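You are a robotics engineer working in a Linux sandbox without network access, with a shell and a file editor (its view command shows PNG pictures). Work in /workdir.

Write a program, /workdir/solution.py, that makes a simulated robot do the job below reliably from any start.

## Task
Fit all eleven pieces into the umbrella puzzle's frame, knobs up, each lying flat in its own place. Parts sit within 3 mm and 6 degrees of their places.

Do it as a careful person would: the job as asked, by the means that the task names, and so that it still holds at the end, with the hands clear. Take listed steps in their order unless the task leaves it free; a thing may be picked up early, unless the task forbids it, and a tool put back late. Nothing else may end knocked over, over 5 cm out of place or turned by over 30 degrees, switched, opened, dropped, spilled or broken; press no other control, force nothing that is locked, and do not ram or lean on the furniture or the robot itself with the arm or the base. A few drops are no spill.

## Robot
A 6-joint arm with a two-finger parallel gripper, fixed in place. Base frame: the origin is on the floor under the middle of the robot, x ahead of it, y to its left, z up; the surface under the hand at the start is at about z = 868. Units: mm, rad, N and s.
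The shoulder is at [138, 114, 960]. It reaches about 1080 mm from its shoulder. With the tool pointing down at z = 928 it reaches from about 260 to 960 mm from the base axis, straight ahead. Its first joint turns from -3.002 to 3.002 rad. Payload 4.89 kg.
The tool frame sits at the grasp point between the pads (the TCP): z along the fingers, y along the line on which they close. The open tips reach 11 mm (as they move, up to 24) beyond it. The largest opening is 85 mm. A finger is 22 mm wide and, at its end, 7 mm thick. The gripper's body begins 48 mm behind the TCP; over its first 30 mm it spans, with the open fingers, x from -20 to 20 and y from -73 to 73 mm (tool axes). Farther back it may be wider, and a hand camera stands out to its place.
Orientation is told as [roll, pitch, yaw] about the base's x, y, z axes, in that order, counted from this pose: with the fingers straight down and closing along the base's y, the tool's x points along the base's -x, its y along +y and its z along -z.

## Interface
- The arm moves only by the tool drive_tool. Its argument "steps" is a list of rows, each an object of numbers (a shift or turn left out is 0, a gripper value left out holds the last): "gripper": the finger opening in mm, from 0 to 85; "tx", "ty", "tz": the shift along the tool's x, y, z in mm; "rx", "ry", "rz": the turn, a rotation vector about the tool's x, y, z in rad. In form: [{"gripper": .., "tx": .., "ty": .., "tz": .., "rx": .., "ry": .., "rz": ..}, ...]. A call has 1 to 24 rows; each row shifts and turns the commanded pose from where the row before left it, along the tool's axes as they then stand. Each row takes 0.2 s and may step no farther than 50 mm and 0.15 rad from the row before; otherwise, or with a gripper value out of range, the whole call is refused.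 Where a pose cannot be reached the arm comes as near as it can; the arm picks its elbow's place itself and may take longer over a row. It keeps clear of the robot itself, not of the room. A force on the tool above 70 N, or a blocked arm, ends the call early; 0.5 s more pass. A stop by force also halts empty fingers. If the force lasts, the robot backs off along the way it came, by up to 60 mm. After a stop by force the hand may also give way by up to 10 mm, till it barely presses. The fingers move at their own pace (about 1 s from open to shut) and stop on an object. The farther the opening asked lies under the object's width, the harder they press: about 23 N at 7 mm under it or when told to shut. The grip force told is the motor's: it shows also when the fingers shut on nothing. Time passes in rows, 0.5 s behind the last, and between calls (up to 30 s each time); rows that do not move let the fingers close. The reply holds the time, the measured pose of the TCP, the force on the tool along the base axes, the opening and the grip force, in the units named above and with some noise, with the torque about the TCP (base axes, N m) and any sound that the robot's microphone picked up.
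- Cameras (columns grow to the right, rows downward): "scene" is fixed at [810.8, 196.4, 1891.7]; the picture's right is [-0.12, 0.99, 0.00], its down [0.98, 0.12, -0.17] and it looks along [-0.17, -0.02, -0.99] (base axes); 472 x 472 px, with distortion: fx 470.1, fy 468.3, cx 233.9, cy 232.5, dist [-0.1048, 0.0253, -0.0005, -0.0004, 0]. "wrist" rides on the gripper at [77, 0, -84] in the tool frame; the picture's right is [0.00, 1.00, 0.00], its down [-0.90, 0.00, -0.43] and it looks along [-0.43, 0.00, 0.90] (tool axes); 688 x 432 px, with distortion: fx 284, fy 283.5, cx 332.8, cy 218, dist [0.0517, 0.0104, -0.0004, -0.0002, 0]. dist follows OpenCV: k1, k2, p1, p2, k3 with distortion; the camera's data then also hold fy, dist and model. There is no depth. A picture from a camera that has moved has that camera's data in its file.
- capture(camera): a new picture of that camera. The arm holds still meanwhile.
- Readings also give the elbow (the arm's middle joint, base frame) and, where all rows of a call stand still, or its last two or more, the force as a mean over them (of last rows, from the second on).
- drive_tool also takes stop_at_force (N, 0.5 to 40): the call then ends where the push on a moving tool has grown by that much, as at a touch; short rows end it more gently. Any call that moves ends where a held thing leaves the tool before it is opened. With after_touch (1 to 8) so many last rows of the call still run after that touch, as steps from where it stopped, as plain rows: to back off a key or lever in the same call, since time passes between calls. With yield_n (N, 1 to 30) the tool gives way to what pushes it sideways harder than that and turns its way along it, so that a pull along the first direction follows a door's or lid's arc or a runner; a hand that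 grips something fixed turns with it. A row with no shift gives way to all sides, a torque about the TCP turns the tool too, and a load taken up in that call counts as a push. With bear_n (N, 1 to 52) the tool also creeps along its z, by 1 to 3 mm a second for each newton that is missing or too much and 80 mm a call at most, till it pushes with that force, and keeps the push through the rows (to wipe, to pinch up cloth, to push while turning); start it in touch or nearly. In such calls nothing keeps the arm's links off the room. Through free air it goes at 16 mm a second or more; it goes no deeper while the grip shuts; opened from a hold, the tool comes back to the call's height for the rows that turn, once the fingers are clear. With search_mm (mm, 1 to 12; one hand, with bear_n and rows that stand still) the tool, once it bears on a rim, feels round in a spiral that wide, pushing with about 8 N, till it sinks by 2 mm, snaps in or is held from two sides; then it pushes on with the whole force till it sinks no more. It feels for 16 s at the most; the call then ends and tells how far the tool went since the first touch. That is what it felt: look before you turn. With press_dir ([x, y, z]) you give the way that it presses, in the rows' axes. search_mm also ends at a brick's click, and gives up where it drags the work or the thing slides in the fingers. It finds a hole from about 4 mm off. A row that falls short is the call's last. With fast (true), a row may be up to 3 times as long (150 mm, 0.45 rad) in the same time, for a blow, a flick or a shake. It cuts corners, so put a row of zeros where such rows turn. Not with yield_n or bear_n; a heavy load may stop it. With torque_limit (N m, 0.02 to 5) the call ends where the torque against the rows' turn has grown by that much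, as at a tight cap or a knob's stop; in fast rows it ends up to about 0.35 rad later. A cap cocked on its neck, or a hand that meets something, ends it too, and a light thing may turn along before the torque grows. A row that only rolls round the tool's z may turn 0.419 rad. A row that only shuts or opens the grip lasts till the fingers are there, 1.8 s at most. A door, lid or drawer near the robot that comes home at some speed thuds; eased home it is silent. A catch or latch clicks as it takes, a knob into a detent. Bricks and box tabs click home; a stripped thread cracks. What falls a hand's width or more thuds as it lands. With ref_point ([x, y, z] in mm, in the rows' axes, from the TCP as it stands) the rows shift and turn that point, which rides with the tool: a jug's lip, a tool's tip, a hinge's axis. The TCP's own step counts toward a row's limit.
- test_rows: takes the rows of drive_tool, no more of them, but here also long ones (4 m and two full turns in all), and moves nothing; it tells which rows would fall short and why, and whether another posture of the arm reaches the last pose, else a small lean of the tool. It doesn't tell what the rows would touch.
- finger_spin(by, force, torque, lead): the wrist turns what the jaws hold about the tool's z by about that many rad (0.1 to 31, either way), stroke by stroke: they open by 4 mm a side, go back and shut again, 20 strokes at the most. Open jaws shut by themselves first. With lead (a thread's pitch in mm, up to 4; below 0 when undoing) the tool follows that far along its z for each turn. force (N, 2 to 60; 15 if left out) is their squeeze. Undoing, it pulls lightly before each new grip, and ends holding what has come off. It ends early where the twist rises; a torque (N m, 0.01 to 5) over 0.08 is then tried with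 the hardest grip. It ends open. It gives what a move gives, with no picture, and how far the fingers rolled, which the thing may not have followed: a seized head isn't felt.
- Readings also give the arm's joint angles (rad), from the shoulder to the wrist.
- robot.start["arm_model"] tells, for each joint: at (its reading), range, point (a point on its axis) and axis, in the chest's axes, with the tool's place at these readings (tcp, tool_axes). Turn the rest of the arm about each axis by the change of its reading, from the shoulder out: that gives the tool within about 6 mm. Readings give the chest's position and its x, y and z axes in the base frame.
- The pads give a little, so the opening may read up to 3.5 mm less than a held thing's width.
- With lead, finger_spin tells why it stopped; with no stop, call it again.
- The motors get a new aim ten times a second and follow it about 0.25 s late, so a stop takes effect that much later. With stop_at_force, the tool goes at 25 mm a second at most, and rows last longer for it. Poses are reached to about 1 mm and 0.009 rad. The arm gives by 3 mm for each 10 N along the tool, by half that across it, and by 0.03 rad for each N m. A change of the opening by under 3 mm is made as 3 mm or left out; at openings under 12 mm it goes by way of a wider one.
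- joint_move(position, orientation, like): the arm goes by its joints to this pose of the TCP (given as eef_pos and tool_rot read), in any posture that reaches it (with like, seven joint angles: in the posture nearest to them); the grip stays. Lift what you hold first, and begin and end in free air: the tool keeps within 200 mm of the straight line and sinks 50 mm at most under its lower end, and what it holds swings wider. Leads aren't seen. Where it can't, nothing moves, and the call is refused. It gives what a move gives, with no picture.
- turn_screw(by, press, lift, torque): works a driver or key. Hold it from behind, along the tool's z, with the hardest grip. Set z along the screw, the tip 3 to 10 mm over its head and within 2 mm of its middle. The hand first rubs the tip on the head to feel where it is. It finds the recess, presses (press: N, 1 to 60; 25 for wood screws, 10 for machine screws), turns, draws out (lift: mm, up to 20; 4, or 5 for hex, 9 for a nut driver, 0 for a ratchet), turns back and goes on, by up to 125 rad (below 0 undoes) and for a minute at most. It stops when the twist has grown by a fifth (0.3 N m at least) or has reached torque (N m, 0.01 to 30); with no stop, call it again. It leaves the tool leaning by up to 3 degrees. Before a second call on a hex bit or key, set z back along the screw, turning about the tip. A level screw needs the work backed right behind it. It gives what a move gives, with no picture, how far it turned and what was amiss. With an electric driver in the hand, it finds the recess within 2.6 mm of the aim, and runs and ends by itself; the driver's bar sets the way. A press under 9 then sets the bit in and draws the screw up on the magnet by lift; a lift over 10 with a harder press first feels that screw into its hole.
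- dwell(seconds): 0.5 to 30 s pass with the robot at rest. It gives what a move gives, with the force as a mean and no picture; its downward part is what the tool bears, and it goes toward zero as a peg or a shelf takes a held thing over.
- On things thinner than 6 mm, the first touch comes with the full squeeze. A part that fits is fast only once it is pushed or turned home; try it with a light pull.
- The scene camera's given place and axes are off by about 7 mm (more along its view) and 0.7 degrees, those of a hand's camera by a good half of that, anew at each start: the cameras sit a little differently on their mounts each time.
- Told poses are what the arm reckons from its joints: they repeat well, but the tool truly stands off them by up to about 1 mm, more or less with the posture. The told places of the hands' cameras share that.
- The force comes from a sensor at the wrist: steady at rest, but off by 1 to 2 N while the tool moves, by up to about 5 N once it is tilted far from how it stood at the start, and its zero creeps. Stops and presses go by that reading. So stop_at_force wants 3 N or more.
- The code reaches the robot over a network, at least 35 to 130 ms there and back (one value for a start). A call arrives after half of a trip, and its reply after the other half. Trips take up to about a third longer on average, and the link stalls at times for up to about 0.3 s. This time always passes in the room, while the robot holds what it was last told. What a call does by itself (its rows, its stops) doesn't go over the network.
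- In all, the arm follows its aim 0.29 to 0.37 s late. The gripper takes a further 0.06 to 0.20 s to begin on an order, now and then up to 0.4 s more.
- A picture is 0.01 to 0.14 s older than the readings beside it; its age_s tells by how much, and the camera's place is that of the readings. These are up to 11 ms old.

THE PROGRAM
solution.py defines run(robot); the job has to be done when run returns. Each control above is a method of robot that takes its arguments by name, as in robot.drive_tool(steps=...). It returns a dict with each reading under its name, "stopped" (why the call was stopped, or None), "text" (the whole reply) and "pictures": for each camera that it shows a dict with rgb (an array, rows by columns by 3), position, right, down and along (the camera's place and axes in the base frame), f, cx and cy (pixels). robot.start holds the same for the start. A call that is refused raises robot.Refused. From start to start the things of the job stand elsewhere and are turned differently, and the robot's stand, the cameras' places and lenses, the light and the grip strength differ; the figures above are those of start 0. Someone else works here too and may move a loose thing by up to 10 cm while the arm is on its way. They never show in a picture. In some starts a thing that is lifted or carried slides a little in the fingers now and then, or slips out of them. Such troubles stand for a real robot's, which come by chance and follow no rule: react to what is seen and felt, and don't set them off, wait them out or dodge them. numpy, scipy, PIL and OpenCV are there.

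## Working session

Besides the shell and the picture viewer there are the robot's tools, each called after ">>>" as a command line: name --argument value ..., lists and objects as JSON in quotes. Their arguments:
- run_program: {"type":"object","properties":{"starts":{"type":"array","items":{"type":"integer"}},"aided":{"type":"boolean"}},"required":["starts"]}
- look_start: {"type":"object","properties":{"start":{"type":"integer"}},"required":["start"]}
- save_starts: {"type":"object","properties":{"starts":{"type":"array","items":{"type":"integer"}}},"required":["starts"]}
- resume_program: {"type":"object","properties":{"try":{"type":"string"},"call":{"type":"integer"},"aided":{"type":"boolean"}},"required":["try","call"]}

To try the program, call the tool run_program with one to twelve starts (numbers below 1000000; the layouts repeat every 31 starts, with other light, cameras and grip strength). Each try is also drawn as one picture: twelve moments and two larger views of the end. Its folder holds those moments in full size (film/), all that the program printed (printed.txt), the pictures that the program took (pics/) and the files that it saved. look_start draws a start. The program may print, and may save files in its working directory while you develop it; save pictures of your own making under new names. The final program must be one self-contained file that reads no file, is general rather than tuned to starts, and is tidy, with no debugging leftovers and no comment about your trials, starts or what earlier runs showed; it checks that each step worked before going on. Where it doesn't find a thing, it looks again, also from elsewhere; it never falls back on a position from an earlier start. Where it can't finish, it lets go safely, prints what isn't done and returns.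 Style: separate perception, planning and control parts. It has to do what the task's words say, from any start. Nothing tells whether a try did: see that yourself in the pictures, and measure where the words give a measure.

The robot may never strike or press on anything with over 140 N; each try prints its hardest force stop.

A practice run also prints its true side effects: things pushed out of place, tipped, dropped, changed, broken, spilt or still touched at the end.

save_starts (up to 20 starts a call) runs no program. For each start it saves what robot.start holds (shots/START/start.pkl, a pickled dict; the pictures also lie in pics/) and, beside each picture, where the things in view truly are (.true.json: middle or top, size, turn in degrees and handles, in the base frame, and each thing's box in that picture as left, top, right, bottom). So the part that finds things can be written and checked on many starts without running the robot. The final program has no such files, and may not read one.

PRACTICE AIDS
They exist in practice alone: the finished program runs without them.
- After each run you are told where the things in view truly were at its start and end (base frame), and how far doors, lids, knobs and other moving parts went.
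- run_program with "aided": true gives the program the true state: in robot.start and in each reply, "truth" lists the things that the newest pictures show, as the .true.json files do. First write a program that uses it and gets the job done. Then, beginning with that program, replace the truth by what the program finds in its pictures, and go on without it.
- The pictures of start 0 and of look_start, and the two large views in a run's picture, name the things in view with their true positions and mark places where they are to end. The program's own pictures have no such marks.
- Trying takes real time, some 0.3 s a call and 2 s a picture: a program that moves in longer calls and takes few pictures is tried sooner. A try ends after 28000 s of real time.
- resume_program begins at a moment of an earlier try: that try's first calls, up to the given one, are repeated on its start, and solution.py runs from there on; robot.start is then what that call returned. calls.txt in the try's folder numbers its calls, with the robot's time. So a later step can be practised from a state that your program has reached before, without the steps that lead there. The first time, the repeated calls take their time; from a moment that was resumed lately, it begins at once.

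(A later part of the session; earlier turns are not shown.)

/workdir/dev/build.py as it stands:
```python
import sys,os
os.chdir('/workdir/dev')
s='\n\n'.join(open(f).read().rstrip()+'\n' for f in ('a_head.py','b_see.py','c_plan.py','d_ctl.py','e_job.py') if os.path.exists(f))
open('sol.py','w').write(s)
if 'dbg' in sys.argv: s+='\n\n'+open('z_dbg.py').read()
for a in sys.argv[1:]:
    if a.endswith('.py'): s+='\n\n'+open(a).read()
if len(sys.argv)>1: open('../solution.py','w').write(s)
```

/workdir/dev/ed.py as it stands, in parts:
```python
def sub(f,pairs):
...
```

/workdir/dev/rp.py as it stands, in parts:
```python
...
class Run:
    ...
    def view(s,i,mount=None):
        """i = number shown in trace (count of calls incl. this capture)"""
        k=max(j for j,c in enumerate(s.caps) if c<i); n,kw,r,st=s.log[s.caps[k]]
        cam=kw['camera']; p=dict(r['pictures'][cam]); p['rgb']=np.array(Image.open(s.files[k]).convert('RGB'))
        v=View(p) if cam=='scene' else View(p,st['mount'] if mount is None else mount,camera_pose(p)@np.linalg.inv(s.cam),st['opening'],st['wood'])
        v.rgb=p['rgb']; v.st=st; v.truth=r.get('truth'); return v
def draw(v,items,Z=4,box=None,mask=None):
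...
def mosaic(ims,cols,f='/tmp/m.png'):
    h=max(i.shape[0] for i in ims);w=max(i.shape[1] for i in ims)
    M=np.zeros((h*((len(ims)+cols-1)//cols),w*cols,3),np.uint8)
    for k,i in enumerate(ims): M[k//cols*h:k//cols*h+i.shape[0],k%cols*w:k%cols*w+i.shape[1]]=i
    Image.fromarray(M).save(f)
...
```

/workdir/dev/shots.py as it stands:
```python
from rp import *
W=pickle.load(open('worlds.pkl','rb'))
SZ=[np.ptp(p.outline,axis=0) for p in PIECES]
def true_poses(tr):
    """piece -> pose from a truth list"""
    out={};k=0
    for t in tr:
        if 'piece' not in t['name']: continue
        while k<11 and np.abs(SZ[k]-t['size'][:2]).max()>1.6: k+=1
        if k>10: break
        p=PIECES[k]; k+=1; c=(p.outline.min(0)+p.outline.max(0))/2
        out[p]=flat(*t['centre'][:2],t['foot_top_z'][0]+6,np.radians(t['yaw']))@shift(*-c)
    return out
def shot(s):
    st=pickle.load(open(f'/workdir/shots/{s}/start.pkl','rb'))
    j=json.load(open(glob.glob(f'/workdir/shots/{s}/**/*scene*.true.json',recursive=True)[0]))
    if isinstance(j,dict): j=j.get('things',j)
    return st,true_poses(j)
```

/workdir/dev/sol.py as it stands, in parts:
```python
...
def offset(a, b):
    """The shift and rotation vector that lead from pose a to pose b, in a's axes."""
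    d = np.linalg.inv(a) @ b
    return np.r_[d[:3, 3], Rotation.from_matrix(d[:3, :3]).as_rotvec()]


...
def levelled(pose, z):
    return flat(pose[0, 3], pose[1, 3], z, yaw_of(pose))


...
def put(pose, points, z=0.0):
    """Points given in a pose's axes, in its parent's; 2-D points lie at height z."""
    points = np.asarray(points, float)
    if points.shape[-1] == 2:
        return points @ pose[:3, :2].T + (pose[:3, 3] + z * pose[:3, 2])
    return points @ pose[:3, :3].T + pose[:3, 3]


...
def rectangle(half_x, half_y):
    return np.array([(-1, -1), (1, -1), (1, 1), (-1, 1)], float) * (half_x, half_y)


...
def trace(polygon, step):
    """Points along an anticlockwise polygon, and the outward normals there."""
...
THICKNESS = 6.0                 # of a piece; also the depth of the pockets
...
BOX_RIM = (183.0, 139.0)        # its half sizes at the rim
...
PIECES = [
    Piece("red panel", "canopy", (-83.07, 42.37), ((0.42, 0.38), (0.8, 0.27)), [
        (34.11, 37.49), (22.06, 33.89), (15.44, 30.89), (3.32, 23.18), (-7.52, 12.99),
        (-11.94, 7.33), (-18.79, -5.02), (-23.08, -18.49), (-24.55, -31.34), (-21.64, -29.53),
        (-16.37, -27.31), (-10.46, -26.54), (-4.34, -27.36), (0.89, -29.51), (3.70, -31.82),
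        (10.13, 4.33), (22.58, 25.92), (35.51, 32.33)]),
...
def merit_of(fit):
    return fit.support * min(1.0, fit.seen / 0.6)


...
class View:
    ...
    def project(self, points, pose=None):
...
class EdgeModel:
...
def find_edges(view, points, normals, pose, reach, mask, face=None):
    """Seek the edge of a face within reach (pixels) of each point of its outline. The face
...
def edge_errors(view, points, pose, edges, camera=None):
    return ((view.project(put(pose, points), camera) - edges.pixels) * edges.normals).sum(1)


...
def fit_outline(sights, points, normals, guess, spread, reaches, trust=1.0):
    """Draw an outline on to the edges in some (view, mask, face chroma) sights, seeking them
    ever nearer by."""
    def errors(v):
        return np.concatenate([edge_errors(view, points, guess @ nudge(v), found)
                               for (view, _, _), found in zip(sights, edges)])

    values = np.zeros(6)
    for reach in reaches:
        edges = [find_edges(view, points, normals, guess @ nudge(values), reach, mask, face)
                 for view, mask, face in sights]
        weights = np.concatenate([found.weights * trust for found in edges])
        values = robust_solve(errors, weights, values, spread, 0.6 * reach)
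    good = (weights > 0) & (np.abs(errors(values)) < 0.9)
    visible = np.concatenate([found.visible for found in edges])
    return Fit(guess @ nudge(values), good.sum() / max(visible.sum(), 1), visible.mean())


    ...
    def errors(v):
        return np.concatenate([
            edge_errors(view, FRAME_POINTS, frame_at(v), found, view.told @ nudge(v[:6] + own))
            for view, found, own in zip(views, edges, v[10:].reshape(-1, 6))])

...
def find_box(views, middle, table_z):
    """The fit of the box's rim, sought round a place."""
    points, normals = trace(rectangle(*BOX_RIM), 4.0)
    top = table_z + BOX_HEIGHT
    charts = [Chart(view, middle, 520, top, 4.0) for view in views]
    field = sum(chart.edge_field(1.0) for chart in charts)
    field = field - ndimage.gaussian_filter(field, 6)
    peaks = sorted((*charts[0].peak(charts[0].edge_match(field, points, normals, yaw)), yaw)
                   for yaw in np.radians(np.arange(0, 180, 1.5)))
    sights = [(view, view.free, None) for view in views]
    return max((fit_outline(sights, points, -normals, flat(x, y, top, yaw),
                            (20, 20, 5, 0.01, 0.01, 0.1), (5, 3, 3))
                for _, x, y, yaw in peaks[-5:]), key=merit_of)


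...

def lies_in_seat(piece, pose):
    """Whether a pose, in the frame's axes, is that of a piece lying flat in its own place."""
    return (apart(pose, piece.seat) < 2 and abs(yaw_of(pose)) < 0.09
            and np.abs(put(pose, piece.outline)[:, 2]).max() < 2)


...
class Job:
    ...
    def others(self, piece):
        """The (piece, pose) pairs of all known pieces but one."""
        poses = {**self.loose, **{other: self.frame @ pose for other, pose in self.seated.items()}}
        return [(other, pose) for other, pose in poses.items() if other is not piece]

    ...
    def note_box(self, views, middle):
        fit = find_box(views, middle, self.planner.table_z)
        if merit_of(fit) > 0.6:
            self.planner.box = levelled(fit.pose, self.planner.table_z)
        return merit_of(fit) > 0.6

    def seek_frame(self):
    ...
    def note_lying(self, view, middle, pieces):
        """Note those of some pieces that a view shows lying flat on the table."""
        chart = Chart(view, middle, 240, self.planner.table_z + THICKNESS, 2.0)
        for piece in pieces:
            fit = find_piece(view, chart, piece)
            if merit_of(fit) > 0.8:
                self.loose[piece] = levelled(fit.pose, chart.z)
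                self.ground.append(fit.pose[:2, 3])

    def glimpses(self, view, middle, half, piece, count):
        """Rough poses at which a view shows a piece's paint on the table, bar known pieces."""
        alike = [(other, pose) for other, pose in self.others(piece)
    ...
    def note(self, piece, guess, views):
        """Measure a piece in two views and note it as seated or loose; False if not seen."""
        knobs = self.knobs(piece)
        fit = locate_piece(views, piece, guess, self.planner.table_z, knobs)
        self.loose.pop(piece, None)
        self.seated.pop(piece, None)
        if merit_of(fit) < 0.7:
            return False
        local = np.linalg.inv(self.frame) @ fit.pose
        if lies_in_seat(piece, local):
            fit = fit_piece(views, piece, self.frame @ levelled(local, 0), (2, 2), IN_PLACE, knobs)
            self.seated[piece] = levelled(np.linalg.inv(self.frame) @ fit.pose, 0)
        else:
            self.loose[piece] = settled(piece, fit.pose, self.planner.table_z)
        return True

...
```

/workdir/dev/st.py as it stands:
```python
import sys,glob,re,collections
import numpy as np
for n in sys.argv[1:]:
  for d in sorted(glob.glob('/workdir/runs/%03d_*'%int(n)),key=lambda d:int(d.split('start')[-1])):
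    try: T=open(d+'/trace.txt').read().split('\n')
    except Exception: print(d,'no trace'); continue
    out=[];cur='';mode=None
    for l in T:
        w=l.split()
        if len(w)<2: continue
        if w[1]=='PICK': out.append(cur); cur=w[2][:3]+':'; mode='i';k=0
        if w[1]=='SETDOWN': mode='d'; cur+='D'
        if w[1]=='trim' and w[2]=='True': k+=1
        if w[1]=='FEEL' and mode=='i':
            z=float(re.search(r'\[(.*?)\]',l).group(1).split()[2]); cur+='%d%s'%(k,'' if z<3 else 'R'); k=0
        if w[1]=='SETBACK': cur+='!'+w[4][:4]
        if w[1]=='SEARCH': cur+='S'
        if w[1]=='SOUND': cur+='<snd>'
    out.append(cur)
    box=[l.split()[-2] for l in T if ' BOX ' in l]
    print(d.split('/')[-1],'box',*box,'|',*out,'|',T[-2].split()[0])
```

```bash
cd /workdir/dev && cat > w6.py <<'E'
from shots import *
points, normals = trace(rectangle(*BOX_RIM), 4.0)
ims=[]
for s in (6,7):
    R=Run(13,s); vs=[R.view(i) for i in R.wrist[:2]]
    back=vs[0].st['back']; tgt=put(back,(-290,-480,240))
    f=find_box(vs,tgt,868); print(s,f[1:])
    for v in vs:
        e=find_edges(v,points,-normals,f.pose,3,v.free); err=edge_errors(v,points,f.pose,e); g=(e.weights>0)&(abs(err)<.9)
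        P=put(f.pose,points)
        ims.append(draw(v,[(P,(255,0,0)),(P[e.weights>0],(255,255,0)),(P[g],(0,255,0))],2))
    for k in range(2,14,2):
        vs=[R.view(i) for i in R.wrist[k:k+2]]
        f=find_box(vs,put(back,(-290,480,240)),868-300); print('  false',np.round(f[1:],2),round(merit_of(f),2))
mosaic(ims,2)
E
python3 w6.py
```

```text
6 (np.float64(0.6304347826086957), np.float64(0.9938271604938271))
  false [0.16 0.73] 0.16
  false [0.23 0.57] 0.22
  false [0.14 0.71] 0.14
  false [0.13 0.92] 0.13
  false [0.13 0.44] 0.1
  false [0.29 0.52] 0.25
7 (np.float64(0.6190476190476191), np.float64(0.9722222222222222))
  false [0.24 0.57] 0.23
  false [0.46 0.41] 0.31
  false [0.13 0.71] 0.13
  false [0.13 0.71] 0.13
  false [0.41 0.33] 0.23
  false [0.23 0.51] 0.2
```

View /tmp/m.png

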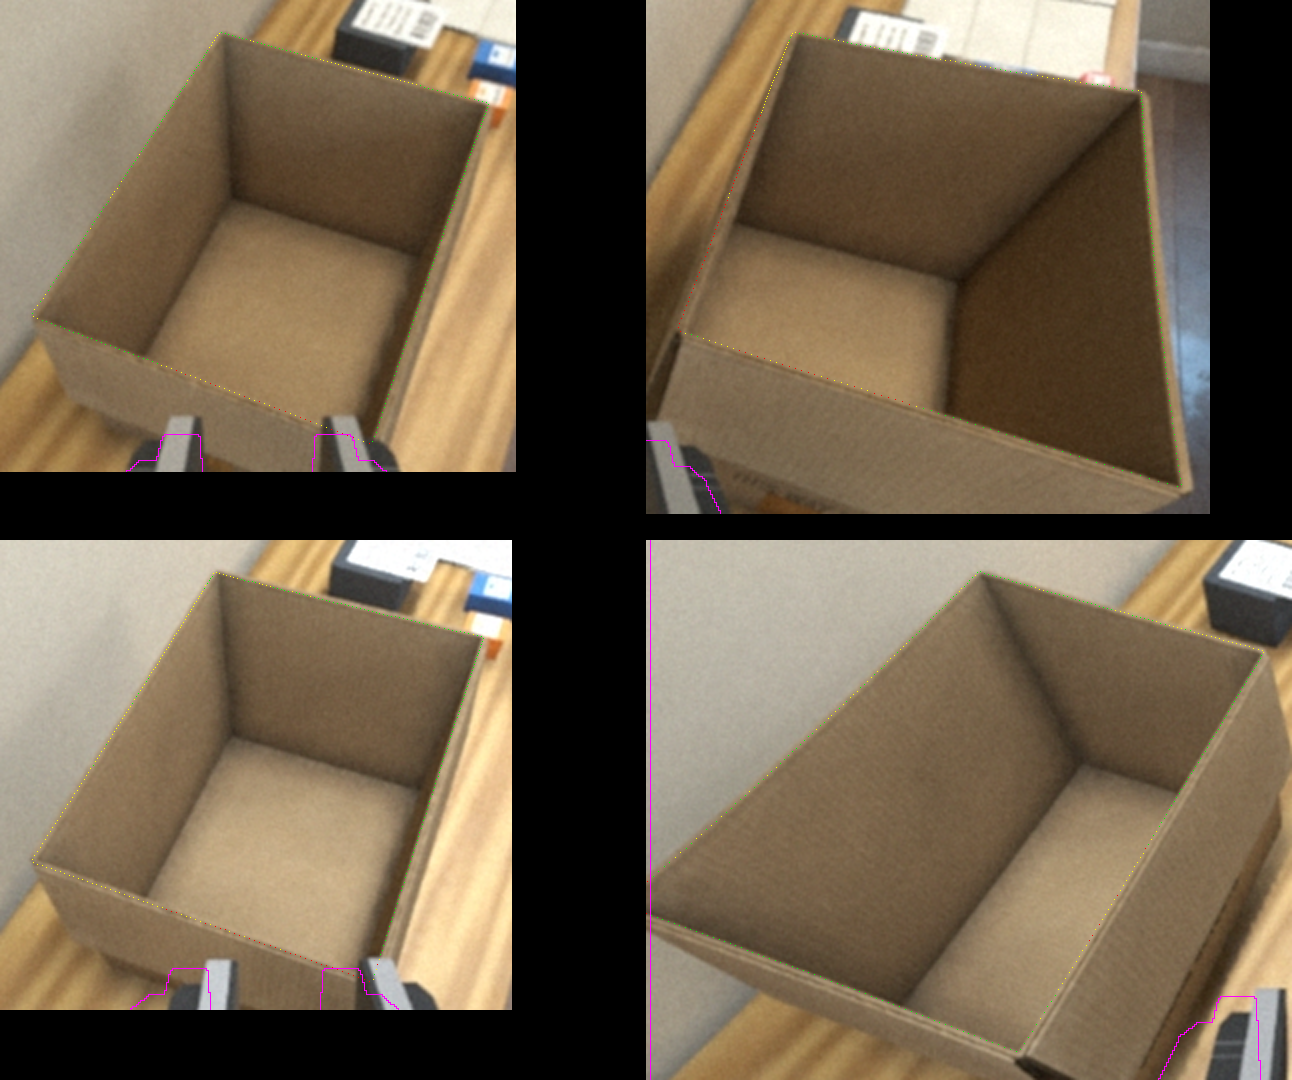

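```bash
cd /workdir/dev && cp -r bak11 bak13 && cp a_head.py b_see.py c_plan.py d_ctl.py e_job.py z_dbg.py bak13/ && cat > /tmp/e.py <<'E'
from ed import sub
sub('b_see.py',[
('''    good = (weights > 0) & (np.abs(errors(values)) < 0.9)''','''    good = (weights > 0) & (np.abs(errors(values)) < 0.45 * reaches[-1])'''),
('''(20, 20, 5, 0.01, 0.01, 0.1), (5, 3, 3))''','''(20, 20, 5, 0.01, 0.01, 0.1), (5, 4, 4))'''),
('''in some (view, mask, face chroma) sights''','''in some (view, mask, face colour) sights'''),
('''def lies_in_seat(''','''def is_mirage(piece, pose, others):
    """Whether a piece's outline was fitted to the face of a larger (piece, pose), as a small
    raindrop's may be to a large one's tip."""
    for other, there in others:
        x, y, z = offset(there, pose)[:3]
        within = cv2.pointPolygonTest(np.float32(other.outline), (x, y), False) > 0
        if other.radius > piece.radius and within and abs(z) < THICKNESS / 2:
            return True
    return False


def lies_in_seat('''),
])
sub('e_job.py',[
('''                self.ground.append(fit.pose[:2, 3])
''','''                self.ground.append(fit.pose[:2, 3])
        self.loose = {piece: pose for piece, pose in self.loose.items()
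                      if not is_mirage(piece, pose, self.loose.items())}
'''),
('''        if merit_of(fit) < 0.7:
            return False
''','''        if merit_of(fit) < 0.7 or is_mirage(piece, fit.pose, self.others(piece)):
            return False
'''),
('''        if merit_of(fit) > 0.6:
            self.planner.box = levelled(fit.pose, self.planner.table_z)
        return merit_of(fit) > 0.6
''','''        found = merit_of(fit) > 0.6
        if found:
            self.planner.box = levelled(fit.pose, self.planner.table_z)
        return found
'''),
])
E
PYTHONPATH=. python3 /tmp/e.py && python3 build.py dbg && python3 w6.py && python3 -c "
from sol import *
print([(p.name,round(p.radius,1)) for p in PIECES])"
```

```text
6 (np.float64(0.7422360248447205), np.float64(0.9938271604938271))
  false [0.24 0.73] 0.24
  false [0.33 0.57] 0.32
  false [0.27 0.71] 0.27
  false [0.18 0.76] 0.18
  false [0.21 0.44] 0.15
  false [0.44 0.52] 0.38
7 (np.float64(0.8684627575277337), np.float64(0.9737654320987654))
  false [0.36 0.65] 0.36
  false [0.6  0.41] 0.41
  false [0.2 0.7] 0.2
  false [0.2  0.61] 0.2
  false [0.49 0.34] 0.28
  false [0.24 0.65] 0.24
[('red panel', 50.7), ('orange panel', 35.9), ('yellow panel', 31.5), ('green panel', 35.9), ('purple panel', 50.7), ('handle', 48.7), ('white cloud', 34.0), ('grey cloud', 33.2), ('large raindrop', 32.6), ('medium raindrop', 24.5), ('small raindrop', 19.5)]
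```

```bash
cd /workdir/dev && sed -i 's/found = merit_of(fit) > 0.6$/found = merit_of(fit) > 0.55/' e_job.py && python3 build.py dbg
```

```text
(no output)
```

>>> run_program --starts '[0,1,2,3,5,8,9,10,11,12,13,14]' --aided true

```text
start 0: the program ran to its end; ended at 518 s after 344 calls; force stops 0; side effects: none; picture: runs/014_start0/film.png
truly, at the start (base frame, mm): puzzle frame middle [786.0, 213.0, 875.0], turned -88.0 degrees; canopy piece middle [792.0, 4.0, 880.0], turned 123.0 degrees; canopy piece middle [890.0, 434.0, 880.0], turned 176.0 degrees; canopy piece middle [623.0, 137.0, 880.0], turned -72.0 degrees; canopy piece middle [595.0, 438.0, 880.0], turned 79.0 degrees; canopy piece middle [746.0, 387.0, 880.0], turned -99.0 degrees; handle piece middle [944.0, 92.0, 880.0], turned -24.0 degrees; cloud piece middle [621.0, 349.0, 880.0], turned 62.0 degrees; cloud piece middle [584.0, -106.0, 880.0], turned -124.0 degrees; large raindrop piece middle [700.0, 9.0, 880.0], turned 51.0 degrees; medium raindrop piece middle [704.0, 463.0, 880.0], turned -59.0 degrees; small raindrop piece middle [871.0, -44.0, 880.0], turned -180.0 degrees; open cardboard box middle [817.0, -322.0, 988.0], turned -87.0 degrees
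truly, at the end (base frame, mm): puzzle frame middle [786.0, 213.0, 875.0], turned -88.0 degrees; canopy piece middle [828.0, 292.0, 889.0], turned -88.0 degrees; canopy piece middle [826.0, 275.0, 889.0], turned -88.0 degrees; canopy piece middle [824.0, 247.0, 889.0], turned -88.0 degrees; canopy piece middle [828.0, 218.0, 889.0], turned -88.0 degrees; canopy piece middle [832.0, 201.0, 889.0], turned -88.0 degrees; handle piece middle [746.0, 262.0, 889.0], turned -88.0 degrees; cloud piece middle [735.0, 175.0, 889.0], turned -88.0 degrees; cloud piece middle [734.0, 131.0, 889.0], turned -88.0 degrees; large raindrop piece middle [840.0, 129.0, 889.0], turned -88.0 degrees; medium raindrop piece middle [781.0, 142.0, 889.0], turned -90.0 degrees; small raindrop piece middle [755.0, 301.0, 889.0], turned -89.0 degrees
All eleven pieces lie in place.

start 1: the program ran to its end; ended at 505 s after 297 calls; force stops 0; side effects: none; picture: runs/014_start1/film.png
truly, at the start (base frame, mm): puzzle frame middle [869.0, 159.0, 875.0], turned -86.0 degrees; canopy piece middle [1055.0, 181.0, 880.0], turned -101.0 degrees; canopy piece middle [910.0, 413.0, 880.0], turned -14.0 degrees; canopy piece middle [806.0, -112.0, 880.0], turned -31.0 degrees; canopy piece middle [722.0, 377.0, 880.0], turned -77.0 degrees; canopy piece middle [817.0, 407.0, 880.0], turned -64.0 degrees; handle piece middle [916.0, -84.0, 880.0], turned -59.0 degrees; cloud piece middle [685.0, 228.0, 880.0], turned -114.0 degrees; cloud piece middle [703.0, -3.0, 880.0], turned -84.0 degrees; large raindrop piece middle [678.0, -174.0, 880.0], turned 177.0 degrees; medium raindrop piece middle [678.0, 442.0, 880.0], turned -8.0 degrees; small raindrop piece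 middle [652.0, 65.0, 880.0], turned 30.0 degrees
truly, at the end (base frame, mm): puzzle frame middle [869.0, 159.0, 875.0], turned -86.0 degrees; canopy piece middle [908.0, 241.0, 889.0], turned -86.0 degrees; canopy piece middle [906.0, 223.0, 889.0], turned -86.0 degrees; canopy piece middle [905.0, 194.0, 889.0], turned -85.0 degrees; canopy piece middle [911.0, 166.0, 889.0], turned -85.0 degrees; canopy piece middle [915.0, 149.0, 889.0], turned -86.0 degrees; handle piece middle [826.0, 206.0, 889.0], turned -85.0 degrees; cloud piece middle [819.0, 119.0, 889.0], turned -86.0 degrees; cloud piece middle [820.0, 74.0, 889.0], turned -86.0 degrees; large raindrop piece middle [926.0, 77.0, 889.0], turned -86.0 degrees; medium raindrop piece middle [867.0, 88.0, 889.0], turned -86.0 degrees; small raindrop piece middle [833.0, 245.0, 889.0], turned -85.0 degrees
All eleven pieces lie in place.

start 2: the program ran to its end; ended at 527 s after 331 calls; force stops 0; side effects: none; picture: runs/014_start2/film.png
truly, at the start (base frame, mm): puzzle frame middle [835.0, 75.0, 875.0], turned -90.0 degrees; canopy piece middle [769.0, -143.0, 880.0], turned -51.0 degrees; canopy piece middle [841.0, 264.0, 880.0], turned -56.0 degrees; canopy piece middle [645.0, -243.0, 880.0], turned -25.0 degrees; canopy piece middle [653.0, 250.0, 880.0], turned -7.0 degrees; canopy piece middle [749.0, 299.0, 880.0], turned 6.0 degrees; handle piece middle [883.0, -204.0, 880.0], turned -87.0 degrees; cloud piece middle [649.0, 71.0, 880.0], turned -89.0 degrees; cloud piece middle [1007.0, -113.0, 880.0], turned -145.0 degrees; large raindrop piece middle [632.0, 180.0, 880.0], turned -92.0 degrees; medium raindrop piece middle [979.0, 149.0, 880.0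], turned -37.0 degrees; small raindrop piece middle [714.0, -226.0, 880.0], turned 107.0 degrees
truly, at the end (base frame, mm): puzzle frame middle [835.0, 75.0, 875.0], turned -90.0 degrees; canopy piece middle [880.0, 152.0, 889.0], turned -90.0 degrees; canopy piece middle [877.0, 135.0, 889.0], turned -89.0 degrees; canopy piece middle [874.0, 107.0, 889.0], turned -90.0 degrees; canopy piece middle [877.0, 78.0, 889.0], turned -90.0 degrees; canopy piece middle [880.0, 61.0, 889.0], turned -90.0 degrees; handle piece middle [796.0, 125.0, 889.0], turned -90.0 degrees; cloud piece middle [782.0, 38.0, 889.0], turned -91.0 degrees; cloud piece middle [780.0, -7.0, 889.0], turned -90.0 degrees; large raindrop piece middle [886.0, -12.0, 889.0], turned -90.0 degrees; medium raindrop piece middle [828.0, 4.0, 889.0], turned -90.0 degrees; small raindrop piece middle [806.0, 163.0, 889.0], turned -88.0 degrees
All eleven pieces lie in place.

start 3: the program ran to its end; ended at 500 s after 316 calls; force stops 0; side effects: none; picture: runs/014_start3/film.png
truly, at the start (base frame, mm): puzzle frame middle [820.0, 100.0, 875.0], turned 0.0 degrees; canopy piece middle [698.0, -83.0, 880.0], turned 99.0 degrees; canopy piece middle [975.0, 295.0, 880.0], turned -160.0 degrees; canopy piece middle [599.0, 27.0, 880.0], turned 108.0 degrees; canopy piece middle [618.0, 250.0, 880.0], turned 4.0 degrees; canopy piece middle [747.0, 277.0, 880.0], turned -149.0 degrees; handle piece middle [922.0, -79.0, 880.0], turned 21.0 degrees; cloud piece middle [641.0, 118.0, 880.0], turned -175.0 degrees; cloud piece middle [570.0, -103.0, 880.0], turned -81.0 degrees; large raindrop piece middle [720.0, -177.0, 880.0], turned -81.0 degrees; medium raindrop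 piece middle [643.0, 339.0, 880.0], turned 69.0 degrees; small raindrop piece middle [604.0, -216.0, 880.0], turned 121.0 degrees
truly, at the end (base frame, mm): puzzle frame middle [820.0, 100.0, 875.0], turned 0.0 degrees; canopy piece middle [743.0, 145.0, 889.0], turned -1.0 degrees; canopy piece middle [761.0, 143.0, 889.0], turned 0.0 degrees; canopy piece middle [789.0, 139.0, 889.0], turned 0.0 degrees; canopy piece middle [817.0, 142.0, 889.0], turned 0.0 degrees; canopy piece middle [834.0, 145.0, 889.0], turned -1.0 degrees; handle piece middle [771.0, 62.0, 889.0], turned -1.0 degrees; cloud piece middle [856.0, 47.0, 889.0], turned -1.0 degrees; cloud piece middle [901.0, 44.0, 889.0], turned 0.0 degrees; large raindrop piece middle [907.0, 150.0, 889.0], turned 0.0 degrees; medium raindrop piece middle [891.0, 93.0, 889.0], turned 0.0 degrees; small raindrop piece middle [733.0, 72.0, 889.0], turned -1.0 degrees
truly, parts that move: first bench drawer slides from 0 (shut) to 360 (open) mm: 0 at the start, 0 to 0 on the way, 0 at the end
All eleven pieces lie in place.

start 5: the program ran to its end; ended at 489 s after 324 calls; force stops 0; side effects: none; picture: runs/014_start5/film.png
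truly, at the start (base frame, mm): puzzle frame middle [748.0, 30.0, 875.0], turned -2.0 degrees; canopy piece middle [660.0, -186.0, 880.0], turned 161.0 degrees; canopy piece middle [539.0, 79.0, 880.0], turned 152.0 degrees; canopy piece middle [640.0, 196.0, 880.0], turned -176.0 degrees; canopy piece middle [515.0, 221.0, 880.0], turned -152.0 degrees; canopy piece middle [833.0, 206.0, 880.0], turned -108.0 degrees; handle piece middle [837.0, -207.0, 880.0], turned 60.0 degrees; cloud piece middle [537.0, -30.0, 880.0], turned -36.0 degrees; cloud piece middle [541.0, -132.0, 880.0], turned 61.0 degrees; large raindrop piece middle [630.0, -307.0, 880.0], turned 123.0 degrees; medium raindrop piece middle [746.0, 204.0, 880.0], turned -4.0 degrees; small raindrop piece middle [744.0, -227.0, 880.0], turned -105.0 degrees
truly, at the end (base frame, mm): puzzle frame middle [748.0, 30.0, 875.0], turned -2.0 degrees; canopy piece middle [672.0, 78.0, 889.0], turned -3.0 degrees; canopy piece middle [690.0, 74.0, 889.0], turned -1.0 degrees; canopy piece middle [717.0, 69.0, 889.0], turned -2.0 degrees; canopy piece middle [745.0, 72.0, 889.0], turned -2.0 degrees; canopy piece middle [763.0, 74.0, 889.0], turned -2.0 degrees; handle piece middle [697.0, -7.0, 889.0], turned -2.0 degrees; cloud piece middle [783.0, -24.0, 889.0], turned -2.0 degrees; cloud piece middle [827.0, -28.0, 889.0], turned -2.0 degrees; large raindrop piece middle [836.0, 77.0, 889.0], turned -3.0 degrees; medium raindrop piece middle [819.0, 20.0, 889.0], turned -2.0 degrees; small raindrop piece middle [659.0, 4.0, 889.0], turned -3.0 degrees
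All eleven pieces lie in place.

start 8: the program ran to its end; ended at 81 s after 45 calls; force stops 0; side effects: none; picture: runs/014_start8/film.png
truly, at the start (base frame, mm): puzzle frame middle [785.0, 125.0, 875.0], turned -90.0 degrees; canopy piece middle [676.0, -41.0, 880.0], turned -91.0 degrees; canopy piece middle [804.0, 329.0, 880.0], turned -76.0 degrees; canopy piece middle [669.0, 308.0, 880.0], turned -34.0 degrees; canopy piece middle [583.0, 333.0, 880.0], turned -152.0 degrees; canopy piece middle [951.0, 346.0, 880.0], turned -125.0 degrees; handle piece middle [1000.0, 40.0, 880.0], turned -158.0 degrees; cloud piece middle [629.0, 170.0, 880.0], turned 75.0 degrees; cloud piece middle [586.0, -26.0, 880.0], turned 74.0 degrees; large raindrop piece middle [801.0, -118.0, 880.0], turned 16.0 degrees; medium raindrop piece middle [712.0, 389.0, 880.0], turned -83.0 degrees; small raindrop piece middle [613.0, -170.0, 880.0], turned 156.0 degrees
truly, at the end (base frame, mm): puzzle frame middle [785.0, 125.0, 875.0], turned -90.0 degrees; canopy piece middle [676.0, -41.0, 880.0], turned -91.0 degrees; canopy piece middle [804.0, 329.0, 880.0], turned -76.0 degrees; canopy piece middle [669.0, 308.0, 880.0], turned -34.0 degrees; canopy piece middle [583.0, 333.0, 880.0], turned -152.0 degrees; canopy piece middle [951.0, 346.0, 880.0], turned -125.0 degrees; handle piece middle [1000.0, 40.0, 880.0], turned -158.0 degrees; cloud piece middle [629.0, 170.0, 880.0], turned 75.0 degrees; cloud piece middle [586.0, -26.0, 880.0], turned 74.0 degrees; large raindrop piece middle [801.0, -118.0, 880.0], turned 16.0 degrees; medium raindrop piece middle [712.0, 389.0, 880.0], turned -83.0 degrees
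Stopped: the hand camera's views of the frame do not agree.
Not in the frame: red panel, orange panel, yellow panel, green panel, purple panel, handle, white cloud, grey cloud, large raindrop, medium raindrop, small raindrop.

start 9: the program ran to its end; ended at 644 s after 388 calls; force stops 0; side effects: none; picture: runs/014_start9/film.png
truly, at the start (base frame, mm): puzzle frame middle [777.0, 88.0, 875.0], turned 9.0 degrees; canopy piece middle [716.0, -110.0, 880.0], turned -52.0 degrees; canopy piece middle [847.0, 245.0, 880.0], turned -74.0 degrees; canopy piece middle [603.0, 59.0, 880.0], turned 15.0 degrees; canopy piece middle [522.0, -5.0, 880.0], turned 88.0 degrees; canopy piece middle [561.0, 249.0, 880.0], turned 126.0 degrees; handle piece middle [830.0, -116.0, 880.0], turned 116.0 degrees; cloud piece middle [511.0, 62.0, 880.0], turned -85.0 degrees; cloud piece middle [585.0, -96.0, 880.0], turned 97.0 degrees; large raindrop piece middle [526.0, -188.0, 880.0], turned -127.0 degrees; medium raindrop piece middle [778.0, 337.0, 880.0], turned -93.0 degrees; small raindrop piece middle [724.0, -226.0, 880.0], turned -127.0 degrees; first bench drawer middle [656.0, 62.0, 695.0], slid to 0.0 (shut 0.0, open 360.0)
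truly, at the end (base frame, mm): puzzle frame middle [777.0, 88.0, 875.0], turned 9.0 degrees; canopy piece middle [693.0, 121.0, 889.0], turned 9.0 degrees; canopy piece middle [711.0, 121.0, 889.0], turned 8.0 degrees; canopy piece middle [739.0, 122.0, 889.0], turned 9.0 degrees; canopy piece middle [767.0, 129.0, 889.0], turned 9.0 degrees; canopy piece middle [783.0, 135.0, 889.0], turned 8.0 degrees; handle piece middle [734.0, 42.0, 889.0], turned 9.0 degrees; cloud piece middle [821.0, 42.0, 889.0], turned 9.0 degrees; cloud piece middle [866.0, 47.0, 889.0], turned 9.0 degrees; large raindrop piece middle [854.0, 151.0, 889.0], turned 9.0 degrees; medium raindrop piece middle [849.0, 92.0, 889.0], turned 9.0 degrees; small raindrop piece middle [695.0, 46.0, 889.0], turned 9.0 degrees
truly, parts that move: first bench drawer slides from 0 (shut) to 360 (open) mm: 0 at the start, 0 to 0 on the way, 0 at the end
yellow panel: it has slipped out of the fingers
yellow panel: it is not to be seen
handle: it has shifted in the fingers
handle: it has slipped out of the fingers
large raindrop: it has shifted in the fingers
All eleven pieces lie in place.

start 10: the program ran to its end; ended at 487 s after 289 calls; force stops 0; side effects: none; picture: runs/014_start10/film.png
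truly, at the start (base frame, mm): puzzle frame middle [797.0, 28.0, 875.0], turned -88.0 degrees; canopy piece middle [678.0, -222.0, 880.0], turned -69.0 degrees; canopy piece middle [1005.0, 242.0, 880.0], turned -89.0 degrees; canopy piece middle [649.0, 56.0, 880.0], turned 172.0 degrees; canopy piece middle [600.0, 260.0, 880.0], turned -106.0 degrees; canopy piece middle [713.0, 205.0, 880.0], turned 86.0 degrees; handle piece middle [895.0, -158.0, 880.0], turned -60.0 degrees; cloud piece middle [577.0, 170.0, 880.0], turned -151.0 degrees; cloud piece middle [573.0, -1.0, 880.0], turned 115.0 degrees; large raindrop piece middle [795.0, -200.0, 880.0], turned 96.0 degrees; medium raindrop piece middle [733.0, 270.0, 880.0], turned 172.0 degrees; small raindrop piece middle [894.0, -243.0, 880.0], turned -128.0 degrees
truly, at the end (base frame, mm): puzzle frame middle [797.0, 28.0, 875.0], turned -88.0 degrees; canopy piece middle [840.0, 107.0, 889.0], turned -88.0 degrees; canopy piece middle [838.0, 90.0, 889.0], turned -88.0 degrees; canopy piece middle [835.0, 62.0, 889.0], turned -88.0 degrees; canopy piece middle [840.0, 33.0, 889.0], turned -88.0 degrees; canopy piece middle [843.0, 16.0, 889.0], turned -88.0 degrees; handle piece middle [757.0, 77.0, 889.0], turned -88.0 degrees; cloud piece middle [746.0, -10.0, 889.0], turned -89.0 degrees; cloud piece middle [745.0, -54.0, 889.0], turned -88.0 degrees; large raindrop piece middle [850.0, -56.0, 889.0], turned -89.0 degrees; medium raindrop piece middle [793.0, -43.0, 889.0], turned -89.0 degrees; small raindrop piece middle [766.0, 115.0, 889.0], turned -88.0 degrees
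truly, parts that move: first bench drawer slides from 0 (shut) to 360 (open) mm: 0 at the start, 0 to 0 on the way, 0 at the end
All eleven pieces lie in place.

start 11: the program ran to its end; ended at 553 s after 332 calls; force stops 0; side effects: none; picture: runs/014_start11/film.png
truly, at the start (base frame, mm): puzzle frame middle [872.0, 94.0, 875.0], turned -85.0 degrees; canopy piece middle [684.0, -264.0, 880.0], turned -107.0 degrees; canopy piece middle [774.0, 302.0, 880.0], turned -14.0 degrees; canopy piece middle [707.0, -23.0, 880.0], turned 159.0 degrees; canopy piece middle [686.0, 304.0, 880.0], turned 18.0 degrees; canopy piece middle [1049.0, 149.0, 880.0], turned -104.0 degrees; handle piece middle [851.0, -121.0, 880.0], turned -10.0 degrees; cloud piece middle [708.0, 183.0, 880.0], turned -162.0 degrees; cloud piece middle [965.0, -148.0, 880.0], turned 120.0 degrees; large raindrop piece middle [724.0, -99.0, 880.0], turned 110.0 degrees; medium raindrop piece middle [1003.0, 263.0, 880.0], turned 39.0 degrees; small raindrop piece middle [644.0, -99.0, 880.0], turned 159.0 degrees; open cardboard box middle [917.0, -472.0, 988.0], turned -87.0 degrees
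truly, at the end (base frame, mm): puzzle frame middle [872.0, 94.0, 875.0], turned -85.0 degrees; canopy piece middle [911.0, 175.0, 889.0], turned -85.0 degrees; canopy piece middle [909.0, 158.0, 889.0], turned -84.0 degrees; canopy piece middle [908.0, 129.0, 889.0], turned -85.0 degrees; canopy piece middle [914.0, 101.0, 889.0], turned -85.0 degrees; canopy piece middle [918.0, 85.0, 889.0], turned -85.0 degrees; handle piece middle [829.0, 139.0, 889.0], turned -84.0 degrees; cloud piece middle [823.0, 53.0, 889.0], turned -85.0 degrees; cloud piece middle [824.0, 9.0, 889.0], turned -85.0 degrees; large raindrop piece middle [930.0, 13.0, 889.0], turned -85.0 degrees; medium raindrop piece middle [872.0, 22.0, 889.0], turned -84.0 degrees; small raindrop piece middle [836.0, 179.0, 889.0], turned -84.0 degrees
truly, parts that move: first bench drawer slides from 0 (shut) to 360 (open) mm: 0 at the start, 0 to 0 on the way, 0 at the end; second bench drawer slides from 0 (shut) to 360 (open) mm: 0 at the start, 0 to 0 on the way, 0 at the end
large raindrop: it has slipped out of the fingers
small raindrop: it has slipped out of the fingers
All eleven pieces lie in place.

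start 12: the program ran to its end; ended at 518 s after 305 calls; force stops 0; side effects: none; picture: runs/014_start12/film.png
truly, at the start (base frame, mm): puzzle frame middle [781.0, 10.0, 875.0], turned -179.0 degrees; canopy piece middle [736.0, -162.0, 880.0], turned 73.0 degrees; canopy piece middle [1020.0, 71.0, 880.0], turned 112.0 degrees; canopy piece middle [689.0, -266.0, 880.0], turned -175.0 degrees; canopy piece middle [665.0, 175.0, 880.0], turned -98.0 degrees; canopy piece middle [585.0, 99.0, 880.0], turned -101.0 degrees; handle piece middle [846.0, -191.0, 880.0], turned 179.0 degrees; cloud piece middle [793.0, 216.0, 880.0], turned -13.0 degrees; cloud piece middle [606.0, -192.0, 880.0], turned 133.0 degrees; large raindrop piece middle [620.0, -65.0, 880.0], turned 17.0 degrees; medium raindrop piece middle [897.0, 179.0, 880.0], turned 157.0 degrees; small raindrop piece middle [559.0, -125.0, 880.0], turned 135.0 degrees
truly, at the end (base frame, mm): puzzle frame middle [781.0, 10.0, 875.0], turned -179.0 degrees; canopy piece middle [860.0, -34.0, 889.0], turned -178.0 degrees; canopy piece middle [843.0, -31.0, 889.0], turned -178.0 degrees; canopy piece middle [814.0, -28.0, 889.0], turned -179.0 degrees; canopy piece middle [785.0, -32.0, 889.0], turned -179.0 degrees; canopy piece middle [768.0, -36.0, 889.0], turned -179.0 degrees; handle piece middle [830.0, 50.0, 889.0], turned -179.0 degrees; cloud piece middle [744.0, 62.0, 889.0], turned -179.0 degrees; cloud piece middle [699.0, 63.0, 889.0], turned -179.0 degrees; large raindrop piece middle [696.0, -42.0, 889.0], turned -179.0 degrees; medium raindrop piece middle [710.0, 16.0, 889.0], turned -178.0 degrees; small raindrop piece middle [869.0, 40.0, 889.0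], turned -179.0 degrees
truly, parts that move: first bench drawer slides from 0 (shut) to 360 (open) mm: 0 at the start, 0 to 0 on the way, 0 at the end
All eleven pieces lie in place.

start 13: the program ran to its end; ended at 533 s after 301 calls; force stops 0; side effects: none; picture: runs/014_start13/film.png
truly, at the start (base frame, mm): puzzle frame middle [771.0, 114.0, 875.0], turned -95.0 degrees; canopy piece middle [736.0, -162.0, 880.0], turned -60.0 degrees; canopy piece middle [611.0, 305.0, 880.0], turned -44.0 degrees; canopy piece middle [617.0, 115.0, 880.0], turned -44.0 degrees; canopy piece middle [707.0, 372.0, 880.0], turned -90.0 degrees; canopy piece middle [939.0, 185.0, 880.0], turned 158.0 degrees; handle piece middle [832.0, -81.0, 880.0], turned -6.0 degrees; cloud piece middle [775.0, 307.0, 880.0], turned 1.0 degrees; cloud piece middle [925.0, -102.0, 880.0], turned -150.0 degrees; large raindrop piece middle [613.0, -54.0, 880.0], turned -41.0 degrees; medium raindrop piece middle [929.0, 326.0, 880.0], turned -70.0 degrees; small raindrop piece middle [951.0, 91.0, 880.0], turned 91.0 degrees
truly, at the end (base frame, mm): puzzle frame middle [771.0, 114.0, 875.0], turned -95.0 degrees; canopy piece middle [822.0, 188.0, 889.0], turned -95.0 degrees; canopy piece middle [818.0, 171.0, 889.0], turned -95.0 degrees; canopy piece middle [813.0, 143.0, 889.0], turned -95.0 degrees; canopy piece middle [814.0, 115.0, 889.0], turned -94.0 degrees; canopy piece middle [816.0, 97.0, 889.0], turned -94.0 degrees; handle piece middle [737.0, 167.0, 889.0], turned -95.0 degrees; cloud piece middle [717.0, 82.0, 889.0], turned -95.0 degrees; cloud piece middle [710.0, 38.0, 889.0], turned -95.0 degrees; large raindrop piece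 middle [815.0, 24.0, 889.0], turned -95.0 degrees; medium raindrop piece middle [758.0, 43.0, 889.0], turned -94.0 degrees; small raindrop piece middle [750.0, 204.0, 889.0], turned -94.0 degrees
red panel: it has shifted in the fingers
small raindrop: it has shifted in the fingers
All eleven pieces lie in place.

start 14: the program ran to its end; ended at 665 s after 433 calls; force stops 0; side effects: none; picture: runs/014_start14/film.png
truly, at the start (base frame, mm): puzzle frame middle [907.0, 44.0, 875.0], turned -105.0 degrees; canopy piece middle [805.0, -192.0, 880.0], turned -89.0 degrees; canopy piece middle [960.0, 240.0, 880.0], turned 86.0 degrees; canopy piece middle [601.0, 59.0, 880.0], turned 9.0 degrees; canopy piece middle [619.0, 276.0, 880.0], turned -167.0 degrees; canopy piece middle [781.0, 250.0, 880.0], turned -9.0 degrees; handle piece middle [977.0, -217.0, 880.0], turned 161.0 degrees; cloud piece middle [696.0, 239.0, 880.0], turned -164.0 degrees; cloud piece middle [671.0, -148.0, 880.0], turned 42.0 degrees; large raindrop piece middle [684.0, -59.0, 880.0], turned -9.0 degrees; medium raindrop piece middle [711.0, 94.0, 880.0], turned 69.0 degrees; small raindrop piece middle [638.0, -233.0, 880.0], turned 74.0 degrees
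truly, at the end (base frame, mm): puzzle frame middle [907.0, 44.0, 875.0], turned -105.0 degrees; canopy piece middle [972.0, 107.0, 889.0], turned -105.0 degrees; canopy piece middle [965.0, 91.0, 889.0], turned -105.0 degrees; canopy piece middle [953.0, 65.0, 889.0], turned -105.0 degrees; canopy piece middle [949.0, 36.0, 889.0], turned -105.0 degrees; canopy piece middle [948.0, 19.0, 889.0], turned -105.0 degrees; handle piece middle [882.0, 102.0, 889.0], turned -105.0 degrees; cloud piece middle [847.0, 22.0, 889.0], turned -105.0 degrees; cloud piece middle [833.0, -20.0, 889.0], turned -105.0 degrees; large raindrop piece middle [933.0, -52.0, 889.0], turned -106.0 degrees; medium raindrop piece middle [882.0, -23.0, 889.0], turned -106.0 degrees; small raindrop piece middle [699.0, -107.0, 877.0], turned -114.0 degrees
truly, parts that move: first bench drawer slides from 0 (shut) to 360 (open) mm: 0 at the start, 0 to 0 on the way, 0 at the end; second bench drawer slides from 0 (shut) to 360 (open) mm: 0 at the start, 0 to 0 on the way, 0 at the end
small raindrop: it has slipped out of the fingers
small raindrop: it is not to be seen
small raindrop: it is not to be seen
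small raindrop: it is not to be seen
Not in the frame: small raindrop.
```

```bash
cd /workdir/dev && python3 st.py 14; cut -c1-130 ../runs/014_start8/trace.txt | head -40
```

```text
014_start0 box 0.94 0.94 |  red:1 ora:5 yel:4 gre:2 pur:1 han:2R1R1 whi:9 gre:1 lar:10 med:2R1 sma:6 | 344
014_start1 box 0.95 0.95 |  red:1 ora:1 yel:D yel:1 gre:1 pur:0 han:8 whi:3 gre:0 lar:2 med:1 sma:2 | 297
014_start2 box 0.96 0.93 |  red:0 ora:0 yel:10 gre:3 pur:0 han:2 whi:0 gre:5 lar:5 med:4 sma:D sma:10 | 331
014_start3 box 0.91 0.96 |  pur:1 gre:1 yel:4 ora:5 red:2 han:4 gre:2 whi:1 lar:0 med:1 sma:10R5 | 316
014_start5 box 0.82 0.83 |  pur:1 gre:1 yel:0 ora:7 red:10 han:2 gre:2 whi:0 lar:8 med:0 sma:9 | 324
014_start8 box 0.94 | !came | 45
014_start9 box 0.84 0.84 |  pur:4 gre:1 yel:!slipS ora:3 red:5 han:!shifD han:!slipS han:1 gre:3 whi:1 lar:!shifD lar:1 med:1 sma:D sma:2S yel:0 | 388
014_start10 box 0.92 0.93 |  red:0 ora:D ora:2 yel:1 gre:3 pur:2 han:1 gre:2 whi:1 lar:2 med:1R1 sma:0 | 289
014_start11 box 0.86 0.86 |  red:2 ora:1 yel:1 gre:0 pur:D pur:5 han:2 gre:6 whi:1 lar:!slipS lar:4 med:1 sma:!slipS sma:0 | 332
014_start12 box 0.87 0.90 |  red:1 ora:D ora:0 yel:D yel:0 gre:1 pur:1 han:1 whi:6 gre:0 lar:0 med:1 sma:8 | 305
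014_start13 box 0.96 0.97 |  red:!shifD red:2 ora:2 yel:1 gre:0 pur:1 han:1 whi:3 gre:1 lar:2 med:1 sma:!shifD sma:2 | 301
014_start14 box 0.88 0.89 |  red:10 ora:D ora:0 yel:1R5 gre:1 pur:1 han:2 whi:10 gre:2 lar:3 med:2 sma:!slipSSS | 433
  3   findframe 1.00 1.00 (781.0 121.5 882.5 y-89.7 t0.5)
  3 WALL (1087.0 120.6 868.0 y-0.2 t0.0)
  7 BOX (831.2 -418.4 1110.8 y93.4 t1.1) 0.94 0.95
  9   findframe 1.00 0.98 (791.7 129.8 884.7 y-90.0 t0.4)
 19   fitframe 0.98 0.90 [1.06 -0.80 1.35 0.18 0.34 0.02]
 19   fitframe 0.99 0.91 [7.78 -0.27 2.32 0.36 0.01 0.11]
 19   fitframe 0.29 0.91 [6.76 -6.29 4.19 -3.66 -2.63 -2.37]
 19   fitframe 0.16 0.85 [1.78 -4.05 -6.82 6.10 -5.36 3.90]
 19   fitframe 0.98 0.90 [-1.24 -8.40 2.57 -0.15 0.26 0.13]
 21   findframe 0.98 0.98 (783.4 132.5 884.7 y-90.0 t0.3)
 31   fitframe 0.98 0.91 [1.37 -0.18 2.40 -0.16 0.26 0.11]
 31   fitframe 0.96 0.85 [6.26 -4.46 1.31 -0.27 -0.00 -0.12]
 31   fitframe 0.25 0.93 [0.26 0.13 1.84 -0.94 -0.26 -0.19]
 31   fitframe 0.98 0.91 [10.58 8.27 2.30 0.37 -0.01 0.08]
 31   fitframe 0.98 0.89 [3.18 7.64 1.62 0.16 0.33 -0.02]
 33   findframe 0.99 0.99 (791.6 129.9 884.5 y-90.0 t0.4)
 43   fitframe 0.98 0.90 [0.91 -0.68 1.72 0.17 0.33 -0.01]
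 43   fitframe 0.99 0.90 [7.97 0.03 2.38 0.33 0.01 0.07]
 43   fitframe 0.28 0.92 [5.82 -5.75 5.19 -4.54 -3.10 -2.83]
 43   fitframe 0.15 0.84 [1.77 -3.65 -7.54 5.94 -5.63 3.82]
 43   fitframe 0.98 0.90 [-0.85 -8.84 2.47 -0.17 0.24 0.13]
 45   findframe 0.98 0.98 (783.4 132.1 884.8 y-90.0 t0.3)
 45 SETBACK the hand camera's views of the frame do not agree
 45 END real 73 cpu 11
```

```bash
cd /workdir/dev && grep -A22 "left the tool" ../runs/014_start14/trace.txt | cut -c1-140; grep -A14 -m1 "left the tool" ../runs/014_start9/trace.txt | cut -c1-140; cat > w7.py <<'E'
from shots import *
import sys
ims=[]
for s,name,k in ((14,'small',0),(9,'canopy',2)):
    R=Run(14,s); i0=int([l for l in R.trace if 'left the tool' in l][0].split()[0]); n=0
    for i in R.wrist:
        if i<i0 or n>=6: continue
        v=R.view(i); t=[t for t in v.truth if name in t['name'] and (name!='canopy' or abs(t['size'][0]-31)<2)]
        if not t: continue
        if n==0: print(t)
        c=v.project(np.array(t[0]['centre'])).astype(int); n+=1
        if min(c)<50: continue
        ims.append(draw(v,[],4,(c[0]-50,c[1]-50,c[0]+50,c[1]+50)))
mosaic(ims,4)
E
python3 w7.py
```

```text
315 STOP stopped in row 9: the held thing left the tool; the commanded pose is now the measured one
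315 SETBACK it has slipped out of the fingers
316 SEARCH small raindrop
326   LOCATE small raindrop 0.00 0.00 False None
332   LOCATE small raindrop 0.00 0.00 False None
354   findframe 0.97 0.97 (907.3 45.0 882.3 y-105.0 t0.3)
358   fitframe 0.97 0.90 [0.24 -0.03 -0.39 -0.10 0.12 -0.01]
358   fitframe 0.97 0.76 [-0.14 -0.54 -0.15 -0.14 0.10 0.01]
358   LOCATE red panel 0.98 0.61 [-0.31 0.60 0.10 0.10 0.06 -0.11] (970.4 114.4 882.5 y-105.1 t0.1)
358   fit red panel 0.98 0.60 [-0.04 0.02 0.00 -0.00 0.00 0.01]
358   SEATED red panel [-0.35 0.63 0.00 0.00 0.00 -0.11]
358   LOCATE orange panel 1.00 0.78 [-0.12 0.75 0.10 0.08 0.03 0.27] (961.9 91.4 882.5 y-104.7 t0.1)
358   fit orange panel 1.00 0.80 [-0.04 0.02 0.01 -0.00 0.00 0.01]
358   SEATED orange panel [-0.16 0.78 0.00 0.00 0.00 0.28]
358   LOCATE yellow panel 0.99 0.90 [0.36 -0.05 -0.02 0.07 -0.16 -0.07] (952.2 65.8 882.4 y-105.1 t0.2)
358   fit yellow panel 0.99 0.90 [0.01 -0.00 -0.00 0.00 -0.00 0.04]
358   SEATED yellow panel [0.37 -0.05 0.00 0.00 0.00 -0.03]
358   LOCATE green panel 1.00 0.91 [0.63 -0.19 0.02 0.11 -0.32 0.17] (947.0 39.1 882.4 y-104.8 t0.3)
358   fit green panel 1.00 0.91 [0.00 0.00 0.00 0.01 -0.00 0.02]
358   SEATED green panel [0.63 -0.18 0.00 0.00 0.00 0.18]
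358   LOCATE purple panel 0.97 0.97 [0.21 0.35 -0.34 -0.52 0.47 0.20] (943.6 15.4 882.0 y-104.8 t0.7)
358   fit purple panel 0.97 0.96 [0.04 -0.14 -0.02 -0.01 -0.01 0.05]
358   SEATED purple panel [0.25 0.22 0.00 0.00 0.00 0.25]
 85 STOP stopped in row 6: the held thing left the tool; the commanded pose is now the measured one
 85 SETBACK it has slipped out of the fingers
 86 SEARCH yellow panel
 93   LOCATE yellow panel 0.00 0.00 False None
104   LOCATE yellow panel 0.00 0.00 False None
116 PICK orange panel [-0.35 0.42] t 193.6
118   fit orange panel 1.00 0.72 [0.17 -0.48 0.00 -0.00 -0.00 0.01]
121   fit orange panel 0.99 0.65 [0.04 -0.28 -0.03 -0.00 -0.00 0.15]
121   fit orange panel 1.00 0.65 [0.04 -0.28 -0.00 -0.00 -0.00 -0.01]
121   hold [-5.54 -0.25 29.50] w 11.5
121   seat [-0.03 -0.00 0.00 0.00 0.00 0.02] play 0.57
124   fit orange panel 0.98 0.66 [-0.07 0.05 0.49 0.00 -0.00 -0.20]
124   fit orange panel 0.98 0.66 [-0.00 0.03 0.01 0.00 -0.00 0.03]
124   fitframe 1.00 0.37 [-0.45 -0.27 -0.28 0.01 0.00 -0.04]
124   track [0.34 -0.22 37.40 -0.11 0.25 -0.06]
[{'name': 'small raindrop piece', 'centre': [699.0, -107.0, 877.0], 'size': [21.0, 32.0, 25.0], 'yaw': -114.0, 'tilt': 98, 'foot_top_z': [865.0, 889.0]}]
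[{'name': 'canopy piece', 'centre': [603.0, 59.0, 880.0], 'size': [31.0, 57.0, 25.0], 'yaw': 15.0, 'tilt': 0, 'foot_top_z': [868.0, 893.0]}]
```

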